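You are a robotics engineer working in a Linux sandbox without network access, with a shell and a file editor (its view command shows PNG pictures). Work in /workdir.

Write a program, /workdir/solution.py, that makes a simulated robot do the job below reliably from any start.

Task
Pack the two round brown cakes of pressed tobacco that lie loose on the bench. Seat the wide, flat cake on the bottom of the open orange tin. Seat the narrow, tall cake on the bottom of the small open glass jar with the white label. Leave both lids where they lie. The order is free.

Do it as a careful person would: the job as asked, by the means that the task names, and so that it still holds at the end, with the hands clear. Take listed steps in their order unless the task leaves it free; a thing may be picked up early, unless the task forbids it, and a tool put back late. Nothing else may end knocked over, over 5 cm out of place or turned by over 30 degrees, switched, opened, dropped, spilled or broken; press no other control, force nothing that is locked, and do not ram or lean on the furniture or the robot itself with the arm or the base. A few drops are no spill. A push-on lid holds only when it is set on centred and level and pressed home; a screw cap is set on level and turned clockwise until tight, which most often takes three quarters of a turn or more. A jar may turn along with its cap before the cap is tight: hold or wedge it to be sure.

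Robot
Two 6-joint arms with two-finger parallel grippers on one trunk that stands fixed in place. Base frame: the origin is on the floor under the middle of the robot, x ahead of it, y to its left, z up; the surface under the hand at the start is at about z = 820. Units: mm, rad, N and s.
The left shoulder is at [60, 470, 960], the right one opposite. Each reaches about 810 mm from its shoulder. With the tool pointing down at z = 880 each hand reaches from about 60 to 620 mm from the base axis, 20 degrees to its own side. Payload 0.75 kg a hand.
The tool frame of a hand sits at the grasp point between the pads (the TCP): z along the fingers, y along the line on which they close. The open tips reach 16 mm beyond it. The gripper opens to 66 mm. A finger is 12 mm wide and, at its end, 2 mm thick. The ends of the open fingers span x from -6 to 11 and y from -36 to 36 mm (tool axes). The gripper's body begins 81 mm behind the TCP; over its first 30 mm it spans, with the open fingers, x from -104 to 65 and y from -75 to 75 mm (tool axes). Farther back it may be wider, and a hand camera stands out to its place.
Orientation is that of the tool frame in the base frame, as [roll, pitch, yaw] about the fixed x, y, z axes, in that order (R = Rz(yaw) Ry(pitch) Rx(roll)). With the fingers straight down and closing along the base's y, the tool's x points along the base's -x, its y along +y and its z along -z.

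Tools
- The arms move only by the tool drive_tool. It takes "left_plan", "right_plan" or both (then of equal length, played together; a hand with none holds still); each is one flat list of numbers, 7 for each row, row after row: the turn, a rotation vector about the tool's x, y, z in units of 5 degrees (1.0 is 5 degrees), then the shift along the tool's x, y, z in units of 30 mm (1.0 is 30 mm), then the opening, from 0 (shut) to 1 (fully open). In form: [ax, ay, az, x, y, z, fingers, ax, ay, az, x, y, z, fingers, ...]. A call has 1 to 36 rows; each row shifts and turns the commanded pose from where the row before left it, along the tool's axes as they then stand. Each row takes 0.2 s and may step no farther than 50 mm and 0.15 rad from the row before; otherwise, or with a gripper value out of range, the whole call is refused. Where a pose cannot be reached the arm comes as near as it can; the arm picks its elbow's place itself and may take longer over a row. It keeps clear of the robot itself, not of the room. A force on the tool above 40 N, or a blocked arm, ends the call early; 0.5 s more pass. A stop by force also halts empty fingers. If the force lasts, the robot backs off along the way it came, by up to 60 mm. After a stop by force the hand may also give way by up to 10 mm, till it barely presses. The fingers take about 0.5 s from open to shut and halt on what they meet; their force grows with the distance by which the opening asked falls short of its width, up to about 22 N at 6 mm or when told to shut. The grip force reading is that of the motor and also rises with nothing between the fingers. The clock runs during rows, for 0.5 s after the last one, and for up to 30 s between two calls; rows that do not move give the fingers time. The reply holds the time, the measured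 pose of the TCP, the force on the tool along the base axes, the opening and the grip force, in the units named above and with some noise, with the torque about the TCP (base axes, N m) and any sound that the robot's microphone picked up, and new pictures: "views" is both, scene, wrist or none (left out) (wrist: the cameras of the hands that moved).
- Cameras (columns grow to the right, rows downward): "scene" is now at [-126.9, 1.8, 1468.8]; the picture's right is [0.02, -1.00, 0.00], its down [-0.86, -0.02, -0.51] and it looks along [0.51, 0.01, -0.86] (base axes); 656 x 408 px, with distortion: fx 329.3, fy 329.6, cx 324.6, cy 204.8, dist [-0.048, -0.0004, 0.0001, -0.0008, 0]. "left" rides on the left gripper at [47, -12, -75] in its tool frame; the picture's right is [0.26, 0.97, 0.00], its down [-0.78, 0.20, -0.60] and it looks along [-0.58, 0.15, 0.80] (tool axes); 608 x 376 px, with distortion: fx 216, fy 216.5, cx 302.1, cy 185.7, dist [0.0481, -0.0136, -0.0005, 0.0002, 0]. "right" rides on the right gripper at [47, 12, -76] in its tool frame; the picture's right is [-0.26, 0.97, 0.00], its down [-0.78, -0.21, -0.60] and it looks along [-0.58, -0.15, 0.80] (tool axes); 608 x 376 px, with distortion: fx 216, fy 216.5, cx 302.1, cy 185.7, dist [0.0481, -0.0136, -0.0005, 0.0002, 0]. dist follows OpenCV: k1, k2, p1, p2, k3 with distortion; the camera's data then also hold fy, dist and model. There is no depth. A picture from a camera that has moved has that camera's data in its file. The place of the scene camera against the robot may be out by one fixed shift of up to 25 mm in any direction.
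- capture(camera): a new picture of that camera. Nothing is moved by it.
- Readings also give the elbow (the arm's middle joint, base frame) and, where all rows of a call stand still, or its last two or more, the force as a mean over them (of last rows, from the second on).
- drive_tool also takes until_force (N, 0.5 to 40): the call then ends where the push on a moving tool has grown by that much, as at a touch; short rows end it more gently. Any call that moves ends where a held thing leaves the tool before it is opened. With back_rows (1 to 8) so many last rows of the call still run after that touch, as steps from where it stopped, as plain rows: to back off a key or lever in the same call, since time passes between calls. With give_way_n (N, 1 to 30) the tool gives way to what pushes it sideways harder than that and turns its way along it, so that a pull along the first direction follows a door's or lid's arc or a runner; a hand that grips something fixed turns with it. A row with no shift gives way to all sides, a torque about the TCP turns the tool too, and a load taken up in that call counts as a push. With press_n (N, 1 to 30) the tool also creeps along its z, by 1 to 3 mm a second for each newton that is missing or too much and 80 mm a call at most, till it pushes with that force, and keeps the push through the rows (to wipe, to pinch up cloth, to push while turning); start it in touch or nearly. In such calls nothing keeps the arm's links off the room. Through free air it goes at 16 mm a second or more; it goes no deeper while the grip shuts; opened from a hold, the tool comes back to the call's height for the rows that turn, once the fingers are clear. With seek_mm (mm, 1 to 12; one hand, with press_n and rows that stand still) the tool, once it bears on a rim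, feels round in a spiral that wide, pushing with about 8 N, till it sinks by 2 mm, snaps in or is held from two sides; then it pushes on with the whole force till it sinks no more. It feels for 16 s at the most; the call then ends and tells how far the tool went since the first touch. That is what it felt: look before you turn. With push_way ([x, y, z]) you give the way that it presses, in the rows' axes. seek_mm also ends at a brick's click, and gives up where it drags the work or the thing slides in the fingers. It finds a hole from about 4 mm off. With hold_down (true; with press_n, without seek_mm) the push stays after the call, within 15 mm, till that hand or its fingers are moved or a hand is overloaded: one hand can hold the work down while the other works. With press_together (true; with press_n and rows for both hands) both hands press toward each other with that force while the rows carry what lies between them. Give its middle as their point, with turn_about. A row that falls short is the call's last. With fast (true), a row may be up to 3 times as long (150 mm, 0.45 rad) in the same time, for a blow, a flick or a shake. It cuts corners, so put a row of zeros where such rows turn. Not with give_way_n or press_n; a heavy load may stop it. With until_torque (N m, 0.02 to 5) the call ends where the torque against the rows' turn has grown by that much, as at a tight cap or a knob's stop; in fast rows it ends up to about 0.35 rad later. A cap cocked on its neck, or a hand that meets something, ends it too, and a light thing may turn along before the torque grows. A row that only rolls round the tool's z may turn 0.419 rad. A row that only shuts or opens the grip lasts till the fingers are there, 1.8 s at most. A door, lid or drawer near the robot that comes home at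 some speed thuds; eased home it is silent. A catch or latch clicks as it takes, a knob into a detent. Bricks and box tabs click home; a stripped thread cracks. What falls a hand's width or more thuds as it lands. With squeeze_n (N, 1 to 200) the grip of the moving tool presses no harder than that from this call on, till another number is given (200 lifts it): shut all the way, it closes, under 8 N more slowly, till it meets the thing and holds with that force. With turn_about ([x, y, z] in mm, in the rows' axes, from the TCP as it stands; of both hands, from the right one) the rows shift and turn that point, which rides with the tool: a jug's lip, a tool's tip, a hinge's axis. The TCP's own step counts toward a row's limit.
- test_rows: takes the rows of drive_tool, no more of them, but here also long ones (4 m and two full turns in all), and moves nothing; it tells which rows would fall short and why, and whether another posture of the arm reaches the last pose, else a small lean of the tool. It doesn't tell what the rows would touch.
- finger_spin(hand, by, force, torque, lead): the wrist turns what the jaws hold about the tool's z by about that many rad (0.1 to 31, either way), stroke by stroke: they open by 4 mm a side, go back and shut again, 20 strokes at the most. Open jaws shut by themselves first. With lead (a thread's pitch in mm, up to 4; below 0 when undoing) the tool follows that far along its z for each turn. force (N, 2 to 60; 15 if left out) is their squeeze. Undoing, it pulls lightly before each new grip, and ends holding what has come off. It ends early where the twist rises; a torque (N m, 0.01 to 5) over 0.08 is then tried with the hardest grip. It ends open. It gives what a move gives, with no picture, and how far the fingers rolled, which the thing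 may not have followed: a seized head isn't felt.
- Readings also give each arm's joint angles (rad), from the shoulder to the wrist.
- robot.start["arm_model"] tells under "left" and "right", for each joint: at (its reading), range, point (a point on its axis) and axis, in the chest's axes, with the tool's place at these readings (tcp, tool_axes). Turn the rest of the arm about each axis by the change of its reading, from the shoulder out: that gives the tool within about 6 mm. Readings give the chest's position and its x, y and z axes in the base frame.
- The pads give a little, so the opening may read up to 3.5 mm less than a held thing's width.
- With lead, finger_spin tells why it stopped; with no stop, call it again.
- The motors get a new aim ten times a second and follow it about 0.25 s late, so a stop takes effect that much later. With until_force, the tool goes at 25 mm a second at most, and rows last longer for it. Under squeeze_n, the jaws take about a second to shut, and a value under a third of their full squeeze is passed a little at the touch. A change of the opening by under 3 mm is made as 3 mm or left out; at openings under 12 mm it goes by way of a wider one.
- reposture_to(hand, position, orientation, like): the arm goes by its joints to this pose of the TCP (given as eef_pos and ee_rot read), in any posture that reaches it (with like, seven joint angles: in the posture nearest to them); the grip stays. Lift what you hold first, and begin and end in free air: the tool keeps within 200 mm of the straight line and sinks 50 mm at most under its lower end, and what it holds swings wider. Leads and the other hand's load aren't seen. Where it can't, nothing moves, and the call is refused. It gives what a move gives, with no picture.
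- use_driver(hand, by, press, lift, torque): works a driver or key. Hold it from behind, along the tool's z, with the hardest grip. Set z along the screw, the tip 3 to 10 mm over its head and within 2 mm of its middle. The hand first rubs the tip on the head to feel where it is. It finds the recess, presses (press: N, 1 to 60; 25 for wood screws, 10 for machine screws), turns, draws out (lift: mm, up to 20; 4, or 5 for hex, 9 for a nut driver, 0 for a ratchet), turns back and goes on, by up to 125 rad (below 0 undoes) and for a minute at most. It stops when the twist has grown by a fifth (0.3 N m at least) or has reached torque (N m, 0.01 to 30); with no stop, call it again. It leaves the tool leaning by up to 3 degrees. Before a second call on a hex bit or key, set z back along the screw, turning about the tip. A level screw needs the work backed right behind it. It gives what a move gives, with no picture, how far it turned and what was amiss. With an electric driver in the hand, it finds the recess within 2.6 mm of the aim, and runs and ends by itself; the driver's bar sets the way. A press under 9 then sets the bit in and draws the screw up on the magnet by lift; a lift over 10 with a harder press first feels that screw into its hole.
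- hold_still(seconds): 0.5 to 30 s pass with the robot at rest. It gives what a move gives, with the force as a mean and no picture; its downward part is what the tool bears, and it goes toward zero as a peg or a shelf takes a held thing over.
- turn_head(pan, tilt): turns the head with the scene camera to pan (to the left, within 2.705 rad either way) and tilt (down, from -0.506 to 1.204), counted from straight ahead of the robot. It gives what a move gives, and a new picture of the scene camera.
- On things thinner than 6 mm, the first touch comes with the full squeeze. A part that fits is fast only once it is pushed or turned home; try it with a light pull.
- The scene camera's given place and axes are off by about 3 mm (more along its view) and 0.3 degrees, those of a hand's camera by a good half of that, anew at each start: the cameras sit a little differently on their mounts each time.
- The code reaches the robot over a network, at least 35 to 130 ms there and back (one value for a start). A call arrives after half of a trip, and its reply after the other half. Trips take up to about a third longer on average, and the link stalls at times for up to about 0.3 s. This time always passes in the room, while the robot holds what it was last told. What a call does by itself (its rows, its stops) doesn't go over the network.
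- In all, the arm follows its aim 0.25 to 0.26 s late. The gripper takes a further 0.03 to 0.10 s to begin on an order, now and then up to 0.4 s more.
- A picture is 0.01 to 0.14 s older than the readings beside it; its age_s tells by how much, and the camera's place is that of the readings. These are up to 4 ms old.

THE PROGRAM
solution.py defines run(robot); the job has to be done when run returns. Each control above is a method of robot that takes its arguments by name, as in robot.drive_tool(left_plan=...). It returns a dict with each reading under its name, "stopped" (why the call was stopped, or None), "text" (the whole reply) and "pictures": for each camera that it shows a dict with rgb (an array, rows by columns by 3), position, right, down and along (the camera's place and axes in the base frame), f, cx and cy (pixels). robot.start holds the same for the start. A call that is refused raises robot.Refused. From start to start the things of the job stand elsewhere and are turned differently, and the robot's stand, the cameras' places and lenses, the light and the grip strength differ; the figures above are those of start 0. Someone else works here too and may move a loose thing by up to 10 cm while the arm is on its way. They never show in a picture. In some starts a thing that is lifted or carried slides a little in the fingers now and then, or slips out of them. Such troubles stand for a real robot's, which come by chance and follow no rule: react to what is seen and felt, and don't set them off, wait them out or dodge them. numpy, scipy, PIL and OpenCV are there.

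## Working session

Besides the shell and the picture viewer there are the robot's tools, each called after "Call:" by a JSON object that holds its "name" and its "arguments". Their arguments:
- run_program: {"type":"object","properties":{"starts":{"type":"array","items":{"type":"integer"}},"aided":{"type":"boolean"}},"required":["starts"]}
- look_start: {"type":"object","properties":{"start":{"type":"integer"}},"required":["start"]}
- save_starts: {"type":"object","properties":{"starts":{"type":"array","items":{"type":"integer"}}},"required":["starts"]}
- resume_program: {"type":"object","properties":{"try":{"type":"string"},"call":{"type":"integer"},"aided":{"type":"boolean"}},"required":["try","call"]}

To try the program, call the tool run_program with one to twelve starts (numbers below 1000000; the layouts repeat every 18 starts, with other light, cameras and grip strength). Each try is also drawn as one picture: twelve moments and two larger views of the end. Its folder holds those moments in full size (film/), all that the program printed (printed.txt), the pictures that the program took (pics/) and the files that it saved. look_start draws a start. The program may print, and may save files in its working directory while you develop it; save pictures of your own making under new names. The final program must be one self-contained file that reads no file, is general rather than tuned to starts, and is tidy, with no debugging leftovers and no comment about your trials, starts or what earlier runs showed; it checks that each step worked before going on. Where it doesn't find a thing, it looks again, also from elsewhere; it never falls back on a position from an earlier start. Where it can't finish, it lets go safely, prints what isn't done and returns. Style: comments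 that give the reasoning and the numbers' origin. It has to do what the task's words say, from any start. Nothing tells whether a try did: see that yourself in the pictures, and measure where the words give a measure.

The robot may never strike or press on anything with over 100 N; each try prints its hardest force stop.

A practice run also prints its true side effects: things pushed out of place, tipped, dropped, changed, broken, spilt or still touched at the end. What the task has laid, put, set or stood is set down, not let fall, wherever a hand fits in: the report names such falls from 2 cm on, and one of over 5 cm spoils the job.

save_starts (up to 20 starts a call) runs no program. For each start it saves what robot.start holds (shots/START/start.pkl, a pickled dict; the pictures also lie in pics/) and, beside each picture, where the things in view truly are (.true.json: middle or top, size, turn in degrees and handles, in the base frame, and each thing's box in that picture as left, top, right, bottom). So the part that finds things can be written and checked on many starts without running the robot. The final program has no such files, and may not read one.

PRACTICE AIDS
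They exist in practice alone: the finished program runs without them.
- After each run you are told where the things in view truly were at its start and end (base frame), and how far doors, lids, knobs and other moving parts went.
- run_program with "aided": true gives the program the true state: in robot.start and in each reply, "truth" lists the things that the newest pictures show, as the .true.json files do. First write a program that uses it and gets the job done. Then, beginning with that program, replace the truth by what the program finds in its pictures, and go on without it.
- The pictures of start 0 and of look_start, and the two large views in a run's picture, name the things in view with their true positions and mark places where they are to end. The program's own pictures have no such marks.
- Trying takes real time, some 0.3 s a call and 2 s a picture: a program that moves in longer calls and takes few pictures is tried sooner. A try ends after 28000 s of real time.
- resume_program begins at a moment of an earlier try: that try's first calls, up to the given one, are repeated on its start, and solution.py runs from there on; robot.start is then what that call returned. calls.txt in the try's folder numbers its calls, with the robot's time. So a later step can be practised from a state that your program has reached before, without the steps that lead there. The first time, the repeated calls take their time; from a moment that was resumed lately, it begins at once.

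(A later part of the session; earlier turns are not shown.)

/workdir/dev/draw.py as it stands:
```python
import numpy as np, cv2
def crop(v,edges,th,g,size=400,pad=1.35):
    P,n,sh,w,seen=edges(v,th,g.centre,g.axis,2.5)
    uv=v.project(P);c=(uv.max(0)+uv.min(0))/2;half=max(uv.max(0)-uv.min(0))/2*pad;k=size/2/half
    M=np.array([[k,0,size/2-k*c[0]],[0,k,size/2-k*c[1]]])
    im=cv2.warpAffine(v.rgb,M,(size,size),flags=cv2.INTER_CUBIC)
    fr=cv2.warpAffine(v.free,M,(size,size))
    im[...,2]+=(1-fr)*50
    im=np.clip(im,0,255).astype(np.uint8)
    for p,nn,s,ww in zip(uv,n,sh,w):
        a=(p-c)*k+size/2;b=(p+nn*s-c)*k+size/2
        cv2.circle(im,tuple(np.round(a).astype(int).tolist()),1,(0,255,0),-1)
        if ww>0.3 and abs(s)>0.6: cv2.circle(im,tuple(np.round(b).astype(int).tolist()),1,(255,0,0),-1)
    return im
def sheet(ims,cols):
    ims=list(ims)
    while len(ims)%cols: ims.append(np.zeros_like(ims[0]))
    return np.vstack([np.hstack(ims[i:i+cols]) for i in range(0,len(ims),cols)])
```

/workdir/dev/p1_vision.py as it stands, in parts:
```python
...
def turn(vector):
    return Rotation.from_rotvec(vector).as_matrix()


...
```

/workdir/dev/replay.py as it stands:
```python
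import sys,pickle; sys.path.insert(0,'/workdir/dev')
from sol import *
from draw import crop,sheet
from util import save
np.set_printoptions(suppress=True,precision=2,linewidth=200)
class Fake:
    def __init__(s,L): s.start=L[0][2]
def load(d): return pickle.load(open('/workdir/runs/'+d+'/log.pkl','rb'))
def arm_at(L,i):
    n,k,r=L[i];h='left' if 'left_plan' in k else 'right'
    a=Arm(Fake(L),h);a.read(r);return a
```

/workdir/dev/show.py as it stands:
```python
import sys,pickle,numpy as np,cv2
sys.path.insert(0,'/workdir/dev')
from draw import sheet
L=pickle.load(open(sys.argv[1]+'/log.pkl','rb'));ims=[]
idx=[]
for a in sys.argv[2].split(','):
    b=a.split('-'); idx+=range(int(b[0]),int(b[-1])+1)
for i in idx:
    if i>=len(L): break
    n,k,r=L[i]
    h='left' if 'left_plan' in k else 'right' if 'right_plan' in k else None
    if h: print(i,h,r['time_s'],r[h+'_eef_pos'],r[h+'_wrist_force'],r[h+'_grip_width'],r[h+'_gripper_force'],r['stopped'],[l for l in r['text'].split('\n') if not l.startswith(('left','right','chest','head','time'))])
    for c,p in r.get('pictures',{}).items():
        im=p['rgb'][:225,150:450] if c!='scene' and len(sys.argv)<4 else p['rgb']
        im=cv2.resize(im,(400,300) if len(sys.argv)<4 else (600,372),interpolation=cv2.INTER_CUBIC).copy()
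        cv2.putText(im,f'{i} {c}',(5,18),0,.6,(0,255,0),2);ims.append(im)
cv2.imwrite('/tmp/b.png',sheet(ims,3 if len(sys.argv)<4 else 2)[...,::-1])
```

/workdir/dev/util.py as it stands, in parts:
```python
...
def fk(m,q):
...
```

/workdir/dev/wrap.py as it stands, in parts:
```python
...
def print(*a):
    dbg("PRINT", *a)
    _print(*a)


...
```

Call:
{"name": "run_program", "arguments": {"starts": [3,16,1,2,4,6]}}

```text
start 3: the program ran to its end; ended at 75 s after 45 calls; force stops 0; side effects: none; picture: runs/007_start3/film.png
truly, at the start (base frame, mm): pressed tobacco cake middle [279.0, -196.0, 832.0], turned 8.0 degrees; tin open top [264.0, -19.0, 824.0], turned -2.0 degrees; pressed tobacco cake middle [273.0, 162.0, 842.0], turned -140.0 degrees; jar top [355.0, 187.0, 824.0], turned 4.0 degrees; tobacco tin middle [264.0, -19.0, 861.0], turned -2.0 degrees; sample jar middle [355.0, 187.0, 864.0], turned 4.0 degrees; second flip-top pack lid middle [472.0, 200.0, 915.0], turned to -0.0 degrees (shut 0.0, open 130.0); tobacco pouch middle [554.0, -100.0, 826.0]; cigarette middle [432.0, 80.0, 828.0], turned -89.0 degrees; cigarette middle [455.0, 80.0, 828.0], turned -88.0 degrees; flip-top pack middle [472.0, 200.0, 860.0], turned -98.0 degrees; cigarette tray middle [467.0, 80.0, 829.0], turned -90.0 degrees; cigarette middle [478.0, 80.0, 828.0], turned -91.0 degrees; lid middle [332.0, 330.0, 827.0], turned -90.0 degrees; flip-top pack lid middle [492.0, 283.0, 904.0], turned to 115.0 degrees (shut 0.0, open 130.0); lid middle [550.0, -280.0, 827.0], turned -90.0 degrees
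truly, at the end (base frame, mm): pressed tobacco cake middle [265.0, -20.0, 836.0], turned 23.0 degrees; tin open top [264.0, -19.0, 824.0], turned -2.0 degrees; pressed tobacco cake middle [356.0, 187.0, 846.0], turned -176.0 degrees; jar top [355.0, 187.0, 824.0], turned 4.0 degrees; second flip-top pack lid middle [472.0, 200.0, 915.0], turned to -0.0 degrees (shut 0.0, open 130.0); sample jar middle [355.0, 187.0, 864.0], turned 4.0 degrees; lid middle [332.0, 330.0, 827.0], turned -90.0 degrees; flip-top pack lid middle [492.0, 283.0, 904.0], turned to 115.0 degrees (shut 0.0, open 130.0); flip-top pack middle [462.0, 280.0, 860.0], turned -85.0 degrees; flip-top pack middle [472.0, 200.0, 860.0], turned -98.0 degrees; cigarette pack middle [467.0, 380.0, 831.0], turned -87.0 degrees; cigarette pack middle [467.0, 465.0, 831.0], turned -94.0 degrees; cigarette middle [432.0, 80.0, 828.0], turned -89.0 degrees; lid middle [550.0, -280.0, 827.0], turned -90.0 degrees; tobacco tin middle [264.0, -19.0, 861.0], turned -2.0 degrees; cigarette middle [455.0, 80.0, 828.0], turned -88.0 degrees
truly, parts that move: second flip-top pack lid turns from 0 (shut) to 130 (open) degrees: -0 at the start, -0 to -0 on the way, -0 at the end; flip-top pack lid turns from 0 (shut) to 130 (open) degrees: 115 at the start, 115 to 115 on the way, 115 at the end; stationery drawer slides from 0 (shut) to 348 (open) mm: 0 at the start, 0 to 0 on the way, 0 at the end; pouch drawer slides from 0 (shut) to 348 (open) mm: 0 at the start, 0 to 0 on the way, 0 at the end

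start 16: the program ran to its end; ended at 92 s after 53 calls; force stops 0; side effects: none; picture: runs/007_start16/film.png
truly, at the start (base frame, mm): pressed tobacco cake middle [441.0, -145.0, 832.0], turned 149.0 degrees; tin open top [405.0, 31.0, 824.0], turned -100.0 degrees; pressed tobacco cake middle [288.0, 401.0, 842.0], turned -65.0 degrees; jar top [305.0, 238.0, 824.0], turned 141.0 degrees; tobacco tin middle [405.0, 31.0, 861.0], turned -100.0 degrees; sample jar middle [305.0, 238.0, 864.0], turned 141.0 degrees; second flip-top pack lid middle [560.0, 284.0, 915.0], turned to -0.0 degrees (shut 0.0, open 130.0); lid middle [420.0, 414.0, 827.0], turned -90.0 degrees; flip-top pack lid middle [580.0, 367.0, 904.0], turned to 115.0 degrees (shut 0.0, open 130.0); flip-top pack middle [560.0, 284.0, 860.0], turned -98.0 degrees; tobacco pouch middle [554.0, -50.0, 826.0]; flip-top pack middle [550.0, 364.0, 860.0], turned -85.0 degrees; cigarette middle [520.0, 164.0, 828.0], turned -89.0 degrees; cigarette middle [543.0, 164.0, 828.0], turned -88.0 degrees; cigarette tray middle [555.0, 164.0, 829.0], turned -90.0 degrees; cigarette middle [566.0, 164.0, 828.0], turned -91.0 degrees
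truly, at the end (base frame, mm): pressed tobacco cake middle [402.0, 30.0, 836.0], turned -179.0 degrees; pressed tobacco cake middle [303.0, 238.0, 846.0], turned -97.0 degrees; jar top [308.0, 238.0, 824.0], turned 140.0 degrees; sample jar middle [308.0, 238.0, 864.0], turned 140.0 degrees; lid middle [420.0, 414.0, 827.0], turned -90.0 degrees; second flip-top pack lid middle [560.0, 284.0, 915.0], turned to -0.0 degrees (shut 0.0, open 130.0); flip-top pack lid middle [580.0, 367.0, 904.0], turned to 115.0 degrees (shut 0.0, open 130.0); flip-top pack middle [550.0, 364.0, 860.0], turned -85.0 degrees; flip-top pack middle [560.0, 284.0, 860.0], turned -98.0 degrees; cigarette middle [520.0, 164.0, 828.0], turned -89.0 degrees; lid middle [550.0, -230.0, 827.0], turned -90.0 degrees; tobacco tin middle [403.0, 29.0, 861.0], turned -100.0 degrees; cigarette middle [543.0, 164.0, 828.0], turned -88.0 degrees; cigarette tray middle [555.0, 164.0, 829.0], turned -90.0 degrees; cigarette middle [566.0, 164.0, 828.0], turned -91.0 degrees; cigarette pack middle [555.0, 464.0, 831.0], turned -87.0 degrees
truly, parts that move: second flip-top pack lid turns from 0 (shut) to 130 (open) degrees: -0 at the start, -0 to -0 on the way, -0 at the end; flip-top pack lid turns from 0 (shut) to 130 (open) degrees: 115 at the start, 115 to 115 on the way, 115 at the end; pouch sealer timer dial turns from 0 (shut) to 120 (open) degrees: 0 at the start, 0 to 0 on the way, 0 at the end; stationery drawer slides from 0 (shut) to 348 (open) mm: 0 at the start, 0 to 0 on the way, 0 at the end; film wrapper power switch turns from 0 (shut) to 90 (open) degrees: 0 at the start, 0 to 0 on the way, 0 at the end; pouch drawer slides from 0 (shut) to 348 (open) mm: 0 at the start, 0 to 0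 on the way, 0 at the end; date coder power switch turns from 0 (shut) to 90 (open) degrees: 0 at the start, 0 to 0 on the way, 0 at the end
the tall cake is no longer where it was

start 1: the program ran to its end; ended at 204 s after 112 calls; force stops 0; side effects: none; picture: runs/007_start1/film.png
truly, at the start (base frame, mm): pressed tobacco cake middle [363.0, -272.0, 832.0], turned -113.0 degrees; tin open top [439.0, -150.0, 824.0], turned 13.0 degrees; pressed tobacco cake middle [405.0, 218.0, 842.0], turned -116.0 degrees; jar top [299.0, 172.0, 824.0], turned 71.0 degrees; sample jar middle [299.0, 172.0, 864.0], turned 71.0 degrees; tobacco tin middle [439.0, -150.0, 861.0], turned 13.0 degrees; second flip-top pack lid middle [485.0, 200.0, 915.0], turned to -0.0 degrees (shut 0.0, open 130.0); cigarette middle [445.0, 80.0, 828.0], turned -89.0 degrees; flip-top pack middle [485.0, 200.0, 860.0], turned -98.0 degrees; cigarette middle [468.0, 80.0, 828.0], turned -88.0 degrees; flip-top pack lid middle [505.0, 283.0, 904.0], turned to 115.0 degrees (shut 0.0, open 130.0); cigarette tray middle [480.0, 80.0, 829.0], turned -90.0 degrees; cigarette middle [491.0, 80.0, 828.0], turned -91.0 degrees; flip-top pack middle [475.0, 280.0, 860.0], turned -85.0 degrees; lid middle [345.0, 330.0, 827.0], turned -90.0 degrees; lid middle [550.0, -280.0, 827.0], turned -90.0 degrees
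truly, at the end (base frame, mm): pressed tobacco cake middle [437.0, -152.0, 836.0], turned -110.0 degrees; pressed tobacco cake middle [297.0, 172.0, 910.0], turned -133.0 degrees; lid middle [345.0, 330.0, 827.0], turned -90.0 degrees; sample jar middle [299.0, 171.0, 864.0], turned 71.0 degrees; second flip-top pack lid middle [485.0, 200.0, 915.0], turned to -0.0 degrees (shut 0.0, open 130.0); flip-top pack lid middle [505.0, 283.0, 904.0], turned to 115.0 degrees (shut 0.0, open 130.0); flip-top pack middle [475.0, 280.0, 860.0], turned -85.0 degrees; tobacco tin middle [439.0, -150.0, 861.0], turned 13.0 degrees; flip-top pack middle [485.0, 200.0, 860.0], turned -98.0 degrees; cigarette pack middle [480.0, 380.0, 831.0], turned -87.0 degrees; cigarette pack middle [480.0, 465.0, 831.0], turned -94.0 degrees; lid middle [550.0, -280.0, 827.0], turned -90.0 degrees; cigarette middle [445.0, 80.0, 828.0], turned -89.0 degrees; cigarette middle [468.0, 80.0, 828.0], turned -88.0 degrees; cigarette tray middle [480.0, 80.0, 829.0], turned -90.0 degrees; cigarette middle [491.0, 80.0, 828.0], turned -91.0 degrees
truly, parts that move: second flip-top pack lid turns from 0 (shut) to 130 (open) degrees: -0 at the start, -0 to -0 on the way, -0 at the end; flip-top pack lid turns from 0 (shut) to 130 (open) degrees: 115 at the start, 115 to 115 on the way, 115 at the end; pouch sealer timer dial turns from 0 (shut) to 120 (open) degrees: 0 at the start, 0 to 0 on the way, 0 at the end; stationery drawer slides from 0 (shut) to 348 (open) mm: 0 at the start, 0 to 0 on the way, 0 at the end; bench scale tare button slides from 0 (shut) to 2 (open) mm: -0 at the start, -0 to -0 on the way, -0 at the end; pouch drawer slides from 0 (shut) to 348 (open) mm: 0 at the start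, 0 to 0 on the way, 0 at the end; film wrapper power switch turns from 0 (shut) to 90 (open) degrees: 0 at the start, 0 to 0 on the way, 0 at the end
the tall cake is no longer where it was
the tall cake is not seen on the bottom of the jar
the tall cake is no longer where it was
not found: tall cake
not found: tall cake
the tall cake is no longer where it was
not found: tall cake
not found: tall cake
Not done: the tall cake is not seated in the jar.

start 2: the program ran to its end; ended at 86 s after 53 calls; force stops 0; side effects: none; picture: runs/007_start2/film.png
truly, at the start (base frame, mm): pressed tobacco cake middle [351.0, -346.0, 832.0], turned -55.0 degrees; pressed tobacco cake middle [258.0, 170.0, 842.0], turned 14.0 degrees; jar top [358.0, 20.0, 824.0], turned -156.0 degrees; sample jar middle [358.0, 20.0, 864.0], turned -156.0 degrees; second flip-top pack lid middle [512.0, 150.0, 915.0], turned to -0.0 degrees (shut 0.0, open 130.0); cigarette middle [472.0, 30.0, 828.0], turned -89.0 degrees; flip-top pack middle [512.0, 150.0, 860.0], turned -98.0 degrees; cigarette middle [495.0, 30.0, 828.0], turned -88.0 degrees; tobacco tin middle [290.0, -110.0, 861.0], turned 57.0 degrees; cigarette tray middle [507.0, 30.0, 829.0], turned -90.0 degrees; cigarette middle [518.0, 30.0, 828.0], turned -91.0 degrees; flip-top pack lid middle [532.0, 233.0, 904.0], turned to 115.0 degrees (shut 0.0, open 130.0); flip-top pack middle [502.0, 230.0, 860.0], turned -85.0 degrees; lid middle [372.0, 280.0, 827.0], turned -90.0 degrees; torn cigarette middle [541.0, 30.0, 828.0], turned -87.0 degrees; lid middle [550.0, -330.0, 827.0], turned -90.0 degrees
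truly, at the end (base frame, mm): pressed tobacco cake middle [299.0, -116.0, 836.0], turned -21.0 degrees; pressed tobacco cake middle [357.0, 20.0, 846.0], turned 15.0 degrees; jar top [358.0, 20.0, 824.0], turned -156.0 degrees; lid middle [372.0, 280.0, 827.0], turned -90.0 degrees; flip-top pack lid middle [532.0, 233.0, 904.0], turned to 115.0 degrees (shut 0.0, open 130.0); second flip-top pack lid middle [512.0, 150.0, 915.0], turned to -0.0 degrees (shut 0.0, open 130.0); tobacco tin middle [290.0, -110.0, 861.0], turned 57.0 degrees; flip-top pack middle [502.0, 230.0, 860.0], turned -85.0 degrees; cigarette pack middle [507.0, 330.0, 831.0], turned -87.0 degrees; flip-top pack middle [512.0, 150.0, 860.0], turned -98.0 degrees; cigarette pack middle [507.0, 415.0, 831.0], turned -94.0 degrees; lid middle [550.0, -330.0, 827.0], turned -90.0 degrees; sample jar middle [358.0, 20.0, 864.0], turned -156.0 degrees; cigarette pack middle [507.0, 500.0, 831.0], turned -93.0 degrees; tobacco pouch middle [554.0, -150.0, 826.0]; stationery drawer middle [417.0, -348.0, 702.0], slid to 0.0 (shut 0.0, open 348.0)
truly, parts that move: second flip-top pack lid turns from 0 (shut) to 130 (open) degrees: -0 at the start, -0 to -0 on the way, -0 at the end; flip-top pack lid turns from 0 (shut) to 130 (open) degrees: 115 at the start, 115 to 115 on the way, 115 at the end; pouch sealer timer dial turns from 0 (shut) to 120 (open) degrees: 0 at the start, 0 to 0 on the way, 0 at the end; stationery drawer slides from 0 (shut) to 348 (open) mm: 0 at the start, 0 to 0 on the way, 0 at the end; bench scale tare button slides from 0 (shut) to 2 (open) mm: -0 at the start, -0 to -0 on the way, -0 at the end; pouch drawer slides from 0 (shut) to 348 (open) mm: 0 at the start,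 0 to 0 on the way, 0 at the end

start 4: the program ran to its end; ended at 102 s after 62 calls; force stops 0; side effects: none; picture: runs/007_start4/film.png
truly, at the start (base frame, mm): pressed tobacco cake middle [420.0, -277.0, 832.0], turned 9.0 degrees; pressed tobacco cake middle [305.0, 120.0, 842.0], turned 143.0 degrees; jar top [397.0, 138.0, 824.0], turned -167.0 degrees; sample jar middle [397.0, 138.0, 864.0], turned -167.0 degrees; tobacco tin middle [406.0, -38.0, 861.0], turned -50.0 degrees; cigarette middle [570.0, 111.0, 828.0], turned -89.0 degrees; tobacco pouch middle [604.0, -100.0, 826.0]; lid middle [600.0, -280.0, 827.0], turned -90.0 degrees; second flip-top pack lid middle [610.0, 231.0, 915.0], turned to -0.0 degrees (shut 0.0, open 130.0); cigarette middle [593.0, 111.0, 828.0], turned -88.0 degrees; cigarette tray middle [605.0, 111.0, 829.0], turned -90.0 degrees; lid middle [470.0, 361.0, 827.0], turned -90.0 degrees; cigarette middle [616.0, 111.0, 828.0], turned -91.0 degrees; pouch sealer timer dial middle [668.0, -150.0, 845.0], turned to 0.0 degrees (shut 0.0, open 120.0); stationery drawer middle [467.0, -298.0, 702.0], slid to 0.0 (shut 0.0, open 348.0); flip-top pack middle [610.0, 231.0, 860.0], turned -98.0 degrees
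truly, at the end (base frame, mm): pressed tobacco cake middle [406.0, -36.0, 836.0], turned 40.0 degrees; pressed tobacco cake middle [399.0, 139.0, 846.0], turned 124.0 degrees; jar top [397.0, 138.0, 824.0], turned -167.0 degrees; sample jar middle [397.0, 138.0, 864.0], turned -167.0 degrees; lid middle [470.0, 361.0, 827.0], turned -90.0 degrees; second flip-top pack lid middle [610.0, 231.0, 915.0], turned to -0.0 degrees (shut 0.0, open 130.0); tobacco tin middle [406.0, -38.0, 861.0], turned -50.0 degrees; flip-top pack lid middle [630.0, 314.0, 904.0], turned to 115.0 degrees (shut 0.0, open 130.0); flip-top pack middle [600.0, 311.0, 860.0], turned -85.0 degrees; flip-top pack middle [610.0, 231.0, 860.0], turned -98.0 degrees; lid middle [600.0, -280.0, 827.0], turned -90.0 degrees; cigarette pack middle [605.0, 411.0, 831.0], turned -87.0 degrees; cigarette middle [570.0, 111.0, 828.0], turned -89.0 degrees; stationery drawer middle [467.0, -298.0, 702.0], slid to 0.0 (shut 0.0, open 348.0); cigarette middle [593.0, 111.0, 828.0], turned -88.0 degrees; pouch drawer middle [467.0, 167.0, 702.0], slid to 0.0 (shut 0.0, open 348.0)
truly, parts that move: second flip-top pack lid turns from 0 (shut) to 130 (open) degrees: -0 at the start, -0 to -0 on the way, -0 at the end; pouch sealer timer dial turns from 0 (shut) to 120 (open) degrees: 0 at the start, 0 to 0 on the way, 0 at the end; stationery drawer slides from 0 (shut) to 348 (open) mm: 0 at the start, 0 to 0 on the way, 0 at the end; flip-top pack lid turns from 0 (shut) to 130 (open) degrees: 115 at the start, 115 to 115 on the way, 115 at the end; bench scale tare button slides from 0 (shut) to 2 (open) mm: -0 at the start, -0 to -0 on the way, -0 at the end; pouch drawer slides from 0 (shut) to 348 (open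) mm: 0 at the start, 0 to 0 on the way, 0 at the end
right arm stopped: stopped in row 6 (right hand): the held thing left the tool; the commanded pose is now the measured one

start 6: the program ran to its end; ended at 74 s after 45 calls; force stops 0; side effects: none; picture: runs/007_start6/film.png
truly, at the start (base frame, mm): pressed tobacco cake middle [482.0, -304.0, 832.0], turned 11.0 degrees; pressed tobacco cake middle [299.0, 306.0, 842.0], turned 131.0 degrees; jar top [317.0, 38.0, 824.0], turned 135.0 degrees; sample jar middle [317.0, 38.0, 864.0], turned 135.0 degrees; tobacco tin middle [473.0, -167.0, 861.0], turned -126.0 degrees; cigarette middle [570.0, 68.0, 828.0], turned -89.0 degrees; second flip-top pack lid middle [610.0, 188.0, 915.0], turned to -0.0 degrees (shut 0.0, open 130.0); cigarette middle [593.0, 68.0, 828.0], turned -88.0 degrees; lid middle [470.0, 318.0, 827.0], turned -90.0 degrees; cigarette tray middle [605.0, 68.0, 829.0], turned -90.0 degrees; flip-top pack middle [610.0, 188.0, 860.0], turned -98.0 degrees; cigarette middle [616.0, 68.0, 828.0], turned -91.0 degrees; pouch drawer middle [467.0, 117.0, 702.0], slid to 0.0 (shut 0.0, open 348.0); flip-top pack middle [600.0, 268.0, 860.0], turned -85.0 degrees; torn cigarette middle [639.0, 68.0, 828.0], turned -87.0 degrees; flip-top pack lid middle [630.0, 271.0, 904.0], turned to 115.0 degrees (shut 0.0, open 130.0)
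truly, at the end (base frame, mm): pressed tobacco cake middle [472.0, -167.0, 836.0], turned 25.0 degrees; pressed tobacco cake middle [316.0, 39.0, 846.0], turned 107.0 degrees; jar top [317.0, 38.0, 824.0], turned 135.0 degrees; lid middle [470.0, 318.0, 827.0], turned -90.0 degrees; tobacco tin middle [473.0, -167.0, 861.0], turned -125.0 degrees; sample jar middle [317.0, 38.0, 864.0], turned 135.0 degrees; second flip-top pack lid middle [610.0, 188.0, 915.0], turned to -0.0 degrees (shut 0.0, open 130.0); flip-top pack lid middle [630.0, 271.0, 904.0], turned to 115.0 degrees (shut 0.0, open 130.0); flip-top pack middle [600.0, 268.0, 860.0], turned -85.0 degrees; lid middle [600.0, -330.0, 827.0], turned -90.0 degrees; flip-top pack middle [610.0, 188.0, 860.0], turned -98.0 degrees; cigarette pack middle [605.0, 368.0, 831.0], turned -87.0 degrees; cigarette pack middle [605.0, 453.0, 831.0], turned -94.0 degrees; stationery drawer middle [467.0, -348.0, 702.0], slid to 0.0 (shut 0.0, open 348.0); tobacco pouch middle [604.0, -150.0, 826.0]; cigarette middle [570.0, 68.0, 828.0], turned -89.0 degrees
truly, parts that move: second flip-top pack lid turns from 0 (shut) to 130 (open) degrees: -0 at the start, -0 to -0 on the way, -0 at the end; pouch drawer slides from 0 (shut) to 348 (open) mm: 0 at the start, 0 to 0 on the way, 0 at the end; flip-top pack lid turns from 0 (shut) to 130 (open) degrees: 115 at the start, 115 to 115 on the way, 115 at the end; pouch sealer timer dial turns from 0 (shut) to 120 (open) degrees: 0 at the start, 0 to 0 on the way, 0 at the end; stationery drawer slides from 0 (shut) to 348 (open) mm: 0 at the start, 0 to 0 on the way, 0 at the end; bench scale tare button slides from 0 (shut) to 2 (open) mm: -0 at the start, -0 to -0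 on the way, -0 at the end; pouch sealer arm turns from 0 (shut) to 48 (open) degrees: -0 at the start, -0 to -0 on the way, -0 at the end; film wrapper power switch turns from 0 (shut) to 90 (open) degrees: 0 at the start, 0 to 0 on the way, 0 at the end
```

```bash
cd /workdir && awk '$1>=24 && $1<=62' runs/007_start1/notes.txt | cut -c1-200 | grep -v survey
```

```text
 27 tips [-1.56 -1.17 -0.99] 0.63
 27 hover [(0.91, 'tall cake', array([29.94, 13.09,  1.42]), array([-0.07, -0.05,  1.  ]))]
 27 grasp 24 lean 0.00 spin 30.00
 29 lost Sighting(centre=array([406.47, 213.22, 842.49]), axis=array([0., 0., 1.]), quality=np.float64(0.0), seen=np.float64(1.0))
 29 PRINT the tall cake is no longer where it was
 33 hover [(0.91, 'tall cake', array([19.37,  7.88,  2.79]), array([-0.02, -0.  ,  1.  ]))]
 33 grasp 25 lean 0.00 spin 0.00
 35 near 52.00 [-0.35  0.87 -1.63] [ 0.71 -0.02] 1.00
 36 near 32.00 [-0.31  0.77  0.68] [ 0.39 -0.08] 1.00
 37 near 20.00 [-1.18 -0.84 -0.23] [-0.1   0.25] 1.00
 38 near 0 [-0.27 -1.05 -0.15] [-0.18  0.66] 0.99
 39 held [ 1.62 -0.17 21.99] [-0.5   0.74] 1.00 37.00
 40 held [ 1.34 -0.   22.17] [ 1.61 -0.49] 0.94 37.00
 42 held [ 1.51 -0.17 22.07] [-0.79  1.35] 1.00 37.00
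 42 mouth [301.53 166.9  896.22] [ 3.41 -5.04  3.37] 1.00 0.53
 43 held [ 1.34 -0.05 22.26] [-0.53  1.88] 1.00 37.00
 43 mouth [301.21 166.77 896.23] [-0.32 -0.14  0.  ] 1.00 0.54
 43 above 15 [-0.42  0.16  4.59]
 44 held [ 1.35 -0.05 22.25] [-0.32  1.12] 1.00 37.00
 44 mouth [301.21 166.56 895.86] [ 0.   -0.21 -0.37] 1.00 0.52
 44 above 5 [-1.2   0.31  1.28]
 45 held [ 1.44 -0.07 22.15] [-0.02  0.86] 1.00 37.00
 45 mouth [301.33 166.6  895.93] [0.12 0.05 0.06] 1.00 0.50
 45 above 5 [ 0.19  1.81 -2.97]
 46 held [ 1.37 -0.06 22.27] [0.15 0.85] 1.00 37.00
 46 mouth [301.26 166.62 895.46] [-0.07  0.01 -0.47] 1.00 0.51
 46 above 5 [-0.39  1.25 -2.82]
 47 held [ 1.37 -0.05 22.28] [0.17 0.82] 1.00 37.00
 47 mouth [301.25 166.62 895.86] [-0.   0.   0.4] 1.00 0.50
 47 above 5 [-0.57  0.95 -3.13]
 48 held [ 1.38 -0.05 22.24] [0.05 0.79] 1.00 37.00
 48 mouth [301.27 166.62 895.71] [ 0.02 -0.   -0.16] 1.00 0.51
 48 above 5 [-0.06  1.19 -2.64]
 49 held [ 1.43 -0.09 22.17] [-0.15  0.95] 1.00 37.00
 49 mouth [301.42 166.48 895.82] [ 0.14 -0.14  0.12] 1.00 0.53
 49 above 5 [ 0.04 -0.32 -0.69]
 49 in 31.50 [ 0.04 -0.32] 4.18 [-5.8, 9.1, -7.5]
 50 held [ 1.41 -0.08 22.17] [-0.84  2.15] 1.00 37.00
 50 mouth [300.97 166.32 896.71] [-0.45 -0.16  0.88] 0.80 0.57
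 50 in 24.90 [ 2.03 -3.01] -4.22 [3.2, -3.6, 6.6]
 51 mouth [304.54 160.89 894.05] [ 3.57 -5.44 -2.66] 1.00 0.10
 51 in 14.10 [-1.05 -0.32] -7.32 [3.0, -1.6, 8.1]
 52 mouth [304.1  162.64 894.1 ] [ 3.13 -3.69 -2.61] 1.00 0.18
 52 in 5.20 [0.74 0.05] -7.48 [0.0, -0.7, 9.3]
 53 mouth [304.45 162.36 895.19] [ 3.48 -3.97 -1.52] 0.95 0.21
 53 in 3.30 [ 1.16 -1.09] -10.76 [3.7, -3.8, 13.8]
 54 mouth [303.05 163.92 895.17] [ 2.07 -2.4  -1.54] 0.95 0.22
 54 in -0.00 [-0.21  0.19] -10.71 [0.4, 1.4, 9.9]
 55 released 44.00
 57 mouth [302.25 166.63 898.  ] [1.27 0.31 1.29] 0.93 1.00
 57 peer 0.00 [(0.65, 'tall cake', array([-4.5 ,  2.37, 57.72]), array([-0.01,  0.02,  1.  ]))]
 57 PRINT the tall cake is not seen on the bottom of the jar
 62 hover [(0.64, 'flat cake', array([-29.23, -44.22,  -6.71]), array([0.08, 0.07, 0.99]))]
 62 PRINT the tall cake is no longer where it was
```

```bash
cd /workdir && python3 dev/show.py runs/007_start1 48-54,57 | cut -c1-200
```

```text
48 left 79.4 [302.2, 166.7, 956.8] [-5.0, 8.3, -7.5] 37.0 5.8 None []
49 left 80.4 [302.5, 165.1, 958.8] [-5.8, 9.1, -7.5] 37.0 6.4 None []
50 left 81.8 [303.7, 162.7, 953.2] [3.2, -3.6, 6.6] 37.0 6.6 None []
51 left 83.3 [300.7, 165.1, 942.3] [3.0, -1.6, 8.1] 37.0 6.2 None []
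52 left 84.6 [302.7, 165.4, 933.4] [0.0, -0.7, 9.3] 37.0 6.8 None []
53 left 85.7 [303.0, 164.4, 931.5] [3.7, -3.8, 13.8] 37.3 7.8 None []
54 left 86.9 [301.7, 165.6, 928.2] [0.4, 1.4, 9.9] 37.0 6.3 None []
57 left 91.4 [322.0, 157.5, 990.6] [-13.1, 14.4, -6.8] 65.9 0.1 None []
```

View /tmp/b.png

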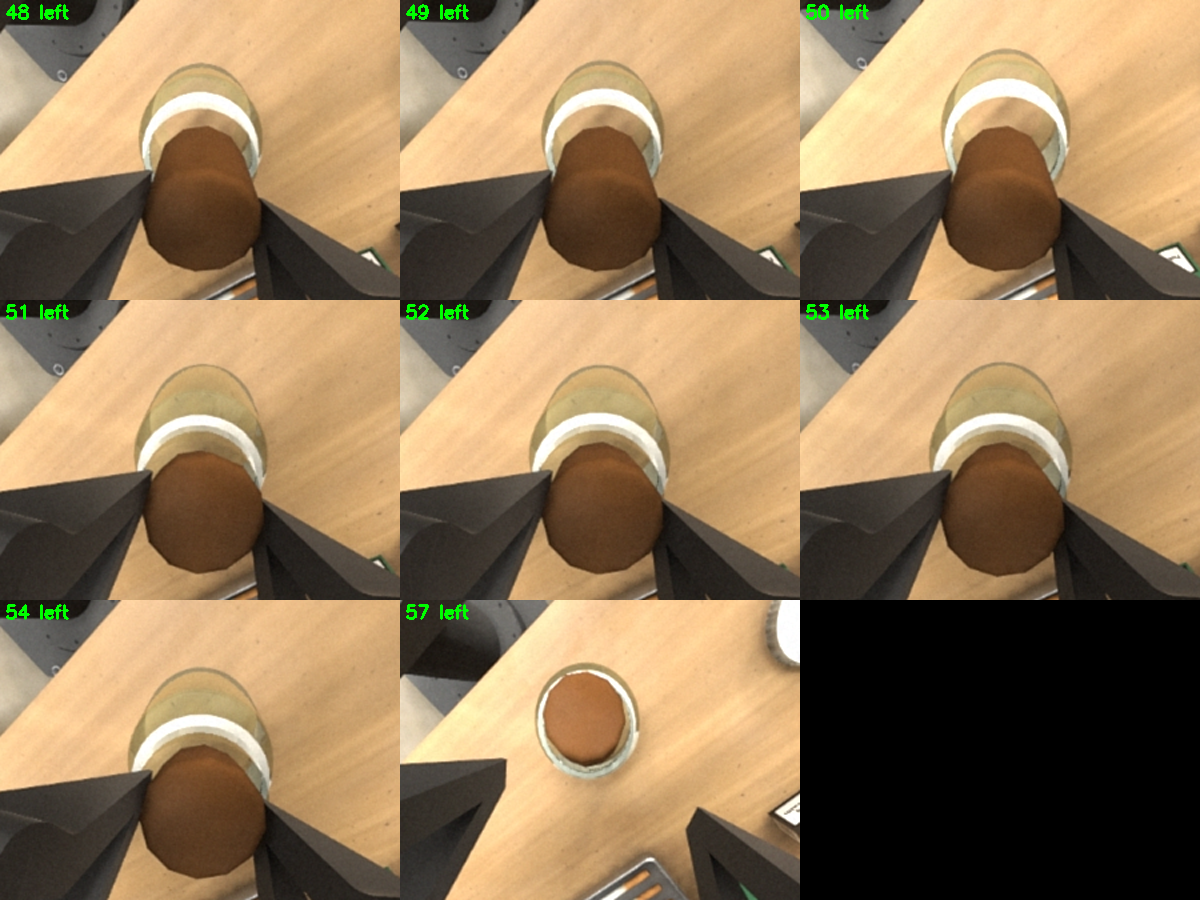

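```bash
cd /workdir && cat > dev/t8.py <<'E'
import sys,glob,os; sys.path.insert(0,'/workdir/dev')
from replay import *
from util import fk
rows=[]
for d in sorted(glob.glob('/workdir/runs/00[67]_*')):
    L=pickle.load(open(d+'/log.pkl','rb'));S=L[0][2]
    for h in ('left','right'):
        m=S['arm_model'][h]
        aim=np.array(S[h+'_eef_pos']);R=Rotation.from_euler('xyz',S[h+'_ee_rot']).as_matrix();q0=np.array(S[h+'_joint angles'])
        for i,(n,k,r) in enumerate(L):
            if h+'_plan' not in k: continue
            P=np.array(k[h+'_plan']).reshape(-1,7)
            for p in P:
                aim=aim+R@p[3:6]*30;R=R@turn(p[:3]*np.radians(5))
            pos=np.array(r[h+'_eef_pos']);Rm=Rotation.from_euler('xyz',r[h+'_ee_rot']).as_matrix();q=np.array(r[h+'_joint angles'])
            if r['stopped']: aim,R=pos,Rm
            J=fk(m,q)[2][:,[0,1,3,4,5,6]]
            lag=np.linalg.solve(J,np.r_[aim-pos,Rotation.from_matrix(R@Rm.T).as_rotvec()])
            rows.append((os.path.basename(d),h,i,(q-q0)[[0,1,3,4,5,6]]*1e3,lag*1e3,q[[0,1,3,4,5,6]]));q0=q
pickle.dump(rows,open('/tmp/rows.pkl','wb'))
np.set_printoptions(precision=1)
for key in sorted({r[:2] for r in rows}):
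    R_=[r for r in rows if r[:2]==key];dq=np.array([r[3] for r in R_]);lag=np.array([r[4] for r in R_])
    out=''
    for j in range(6):
        p=lag[dq[:,j]>3,j];n=lag[dq[:,j]<-3,j]
        f=lambda a:f'{np.median(a):5.1f}~{np.std(a):3.1f}' if len(a) else '    -    '
        out+=f' |{f(p)} {f(n)}'
    print(key[0][-7:],key[1][0],out)
for r in rows:
    if r[0]=='007_start1' and r[1]=='left' and 33<=r[2]<=54: print(r[2],r[3],r[4])
E
python3 dev/t8.py
```

```text
_start0 l  |  2.8~2.3   0.6~2.8 | 12.4~2.1 -14.3~4.5 |  3.3~2.9 -11.0~2.0 |  4.5~4.1  -3.2~3.4 |  5.8~1.7  -1.6~4.1 |  2.5~5.3  -5.6~2.8
_start0 r  |  6.9~0.9   1.7~3.3 | 11.0~3.5 -12.9~6.1 |  5.3~4.0 -10.5~3.3 | -8.5~4.3 -13.4~5.6 |  4.6~2.5  -3.2~5.2 |  9.6~5.3   2.5~6.2
start12 l  |  1.7~0.3  -0.7~1.3 | 12.9~3.2 -17.6~9.5 |  5.5~6.4  -8.2~2.6 | -0.7~3.4  -5.8~4.4 |  6.9~4.4  -3.5~5.1 |  4.8~3.8  -2.2~3.0
start12 r  |  3.0~1.8  -1.2~3.0 | 10.8~3.4 -26.4~7.5 |  5.9~6.0  -6.6~5.0 | -1.7~2.1  -5.7~4.3 |  2.6~3.8  -2.7~4.9 |  5.0~4.9  -0.4~3.8
start16 l  |  1.7~3.7  -2.2~4.1 |  7.0~3.9 -20.1~9.0 |  5.7~4.1  -7.4~3.8 |  1.6~3.8   0.1~3.1 |  1.0~1.7  -5.0~3.7 |  0.0~2.3  -1.7~6.2
start16 r  |  3.4~1.2  -0.2~3.1 | 12.5~9.7 -11.5~8.5 |  6.2~5.6  -7.0~10.3 | -6.5~6.1 -11.5~5.9 |  1.8~5.8  -6.9~5.1 |  4.0~5.9   2.1~5.8
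_start3 l  |  3.7~0.1   0.1~1.4 |  1.1~3.3 -31.8~8.9 | 14.6~5.0   1.5~1.6 | -3.5~1.4  -3.8~0.5 | -0.7~2.5  -8.2~3.0 | -0.2~1.3  -2.0~2.2
_start3 r  |  2.6~3.2  -1.5~1.9 | 13.3~3.5 -12.3~6.9 |  4.8~5.5  -6.2~3.2 |  0.3~2.9  -0.9~2.0 |  1.1~3.6  -4.6~3.7 |  0.3~3.3  -4.0~3.7
_start1 l  |  3.9~3.0  -0.6~1.9 | 11.6~3.6 -16.1~7.3 |  8.8~6.7  -7.3~6.2 | -2.0~4.0   1.7~4.8 |  2.0~4.8  -4.3~5.6 |  1.1~4.5  -1.1~4.1
_start1 r  |  2.1~1.6   0.4~2.5 | 14.0~4.9 -15.1~5.5 |  4.0~5.8 -12.9~10.1 | -1.9~2.8   1.3~3.8 |  5.8~6.8  -0.2~6.6 | -1.3~3.4   0.7~4.1
start16 l  |  5.9~1.4  -0.4~2.6 | 11.9~2.6 -19.3~3.0 |  6.2~5.1  -7.4~3.2 | -4.1~4.1  -9.3~2.4 |  5.0~2.1  -4.8~3.5 |  8.6~6.0   0.5~4.9
start16 r  |  5.1~1.5   0.8~5.4 | 14.2~15.3 -18.7~8.6 | 11.4~6.9  -8.4~11.7 | -7.1~4.2 -15.4~6.0 |  4.1~7.2  -3.6~6.1 |  6.8~5.1   2.8~4.4
_start2 l  |  2.7~0.3  -2.6~5.0 | 16.3~8.0 -12.2~12.2 |  5.4~9.7  -7.8~11.3 |  6.3~5.6  -0.5~3.7 |  2.4~9.4  -4.5~6.3 |  0.7~3.7  -5.6~6.0
_start2 r  | -0.1~1.7  -1.5~2.1 |  8.5~2.2 -20.6~5.6 | 11.1~4.5  -6.1~2.5 | -0.5~4.6  -6.3~7.8 |  0.8~2.4  -5.3~3.9 |  2.3~7.2  -2.2~5.0
_start3 l  |  1.8~0.3  -0.9~1.6 | 10.1~3.2 -23.6~5.5 |  7.8~5.5  -4.5~1.7 | -4.7~2.2  -2.6~1.8 |  2.4~1.8  -5.9~2.9 |  2.8~3.2  -2.9~2.7
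_start3 r  |  0.3~3.1  -1.8~3.9 | 10.5~4.0 -13.7~0.8 |  7.6~3.4  -8.4~4.0 |  0.5~3.5  -4.4~4.7 |  3.5~3.5  -6.3~4.5 |  2.9~4.0  -4.0~4.1
_start4 l  |  3.2~2.7   0.4~1.5 |  2.2~2.3 -24.2~6.5 |  4.8~4.9  -9.9~6.6 | -6.2~1.8  -6.3~1.5 |  2.9~3.9  -6.7~4.9 | -0.4~2.1  -3.9~2.5
_start4 r  |  1.9~2.3  -1.6~3.4 | 11.0~5.4 -19.2~8.0 |  6.3~6.6  -8.1~8.9 | -3.7~3.5  -5.7~3.9 |  4.5~4.8  -8.5~4.9 |  4.7~3.3   3.5~3.9
_start6 l  |  2.5~2.5   2.8~4.9 | 14.6~3.9  -9.6~2.3 |  7.2~3.4  -9.3~5.0 | -3.1~5.7  -5.2~5.6 |  4.9~3.9  -4.4~5.3 |  2.5~5.3   4.4~3.8
_start6 r  |  2.9~0.9  -2.3~2.1 |  9.9~4.0 -25.8~7.4 |  5.9~2.5  -5.5~7.6 | -6.1~3.4 -11.6~5.1 | -0.7~5.0  -6.2~4.1 |  7.1~6.6   2.2~3.7
33 [ -41.  253.   30.    2. -286.   -2.] [ -0.6  10.3  -1.1  -5.5 -14.2   3.6]
34 [ -28.   52.   98.  -21. -194.   28.] [-4.2 17.1  4.  -7.9 -2.   3.4]
35 [-13.  70.  35.   4. -80.   0.] [-1.5 16.5  4.8 -8.2 -0.9  4.7]
36 [ -3.  47.  17.   3. -48.  -4.] [-0.2 10.7  9.3 -7.5 -4.4  5. ]
37 [  3.  19.  14.   0. -31.   9.] [  3.9   7.3  17.8  -9.3 -14.    9.8]
38 [  0.  26.  38.   0. -73.   2.] [ -0.6  11.9  12.9 -15.3 -10.4  12. ]
39 [ 0.  2.  6. -3. -7.  0.] [  0.7  10.5   4.7 -12.4  -1.8  11. ]
40 [  -1. -134. -220.   12.  398.  -33.] [  1.2 -29.7  -9.   -5.3   7.3   2.9]
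41 [  0. -14. -49.   2.  61.  -6.] [  1.1 -26.5 -10.5  -5.3   5.6   2.5]
42 [ 340.  -16.   71.    1. -100.    2.] [ 8.1 -9.2 20.5 -0.2 -8.1  5.1]
43 [  9.   2.  23.   0. -36.   7.] [ 6.6  7.7 14.7 -0.7 -4.2  3.7]
44 [  5.  19.  21.  -5. -30.   9.] [ 1.7 13.7  9.8  4.1 -3.1 -3.5]
45 [ -9.  10.   2.   5.  -2. -11.] [-0.6  9.7  5.   2.8 -1.4 -6.6]
46 [ 2.  0. -2.  0.  0.  0.] [ 3.5  6.1 -1.2  1.4  1.8  0. ]
47 [0. 2. 0. 0. 0. 0.] [ 4.4  2.1 -5.2  0.1  3.1  3.5]
48 [ 0.  0.  0. -1.  2.  0.] [ 5.7 -2.6 -8.8  0.9  4.5  6.6]
49 [ 3.  0. -7.  0.  3.  9.] [ 5.6 -7.8 -4.   0.8  0.5  1.9]
50 [  0.   0.  19.   0. -45.  -2.] [ 4.2  4.2  8.9  0.1 -4.2  4.4]
51 [  4.   9.  28.  -6. -23.   7.] [-1.1 13.2  7.4  5.1 -4.4 -0.4]
52 [ -7.  17.   5.   4. -15.   0.] [-3.  11.7 10.2  4.3 -6.3 -7.9]
53 [  2.   0.   7.   0. -16.   0.] [ 2.2 16.5 15.2  3.4 -7.9 -4.9]
54 [ 1.  4.  9.  0. -7. -1.] [ 2.6 19.2 11.5  2.5 -3.9 -3.2]
```

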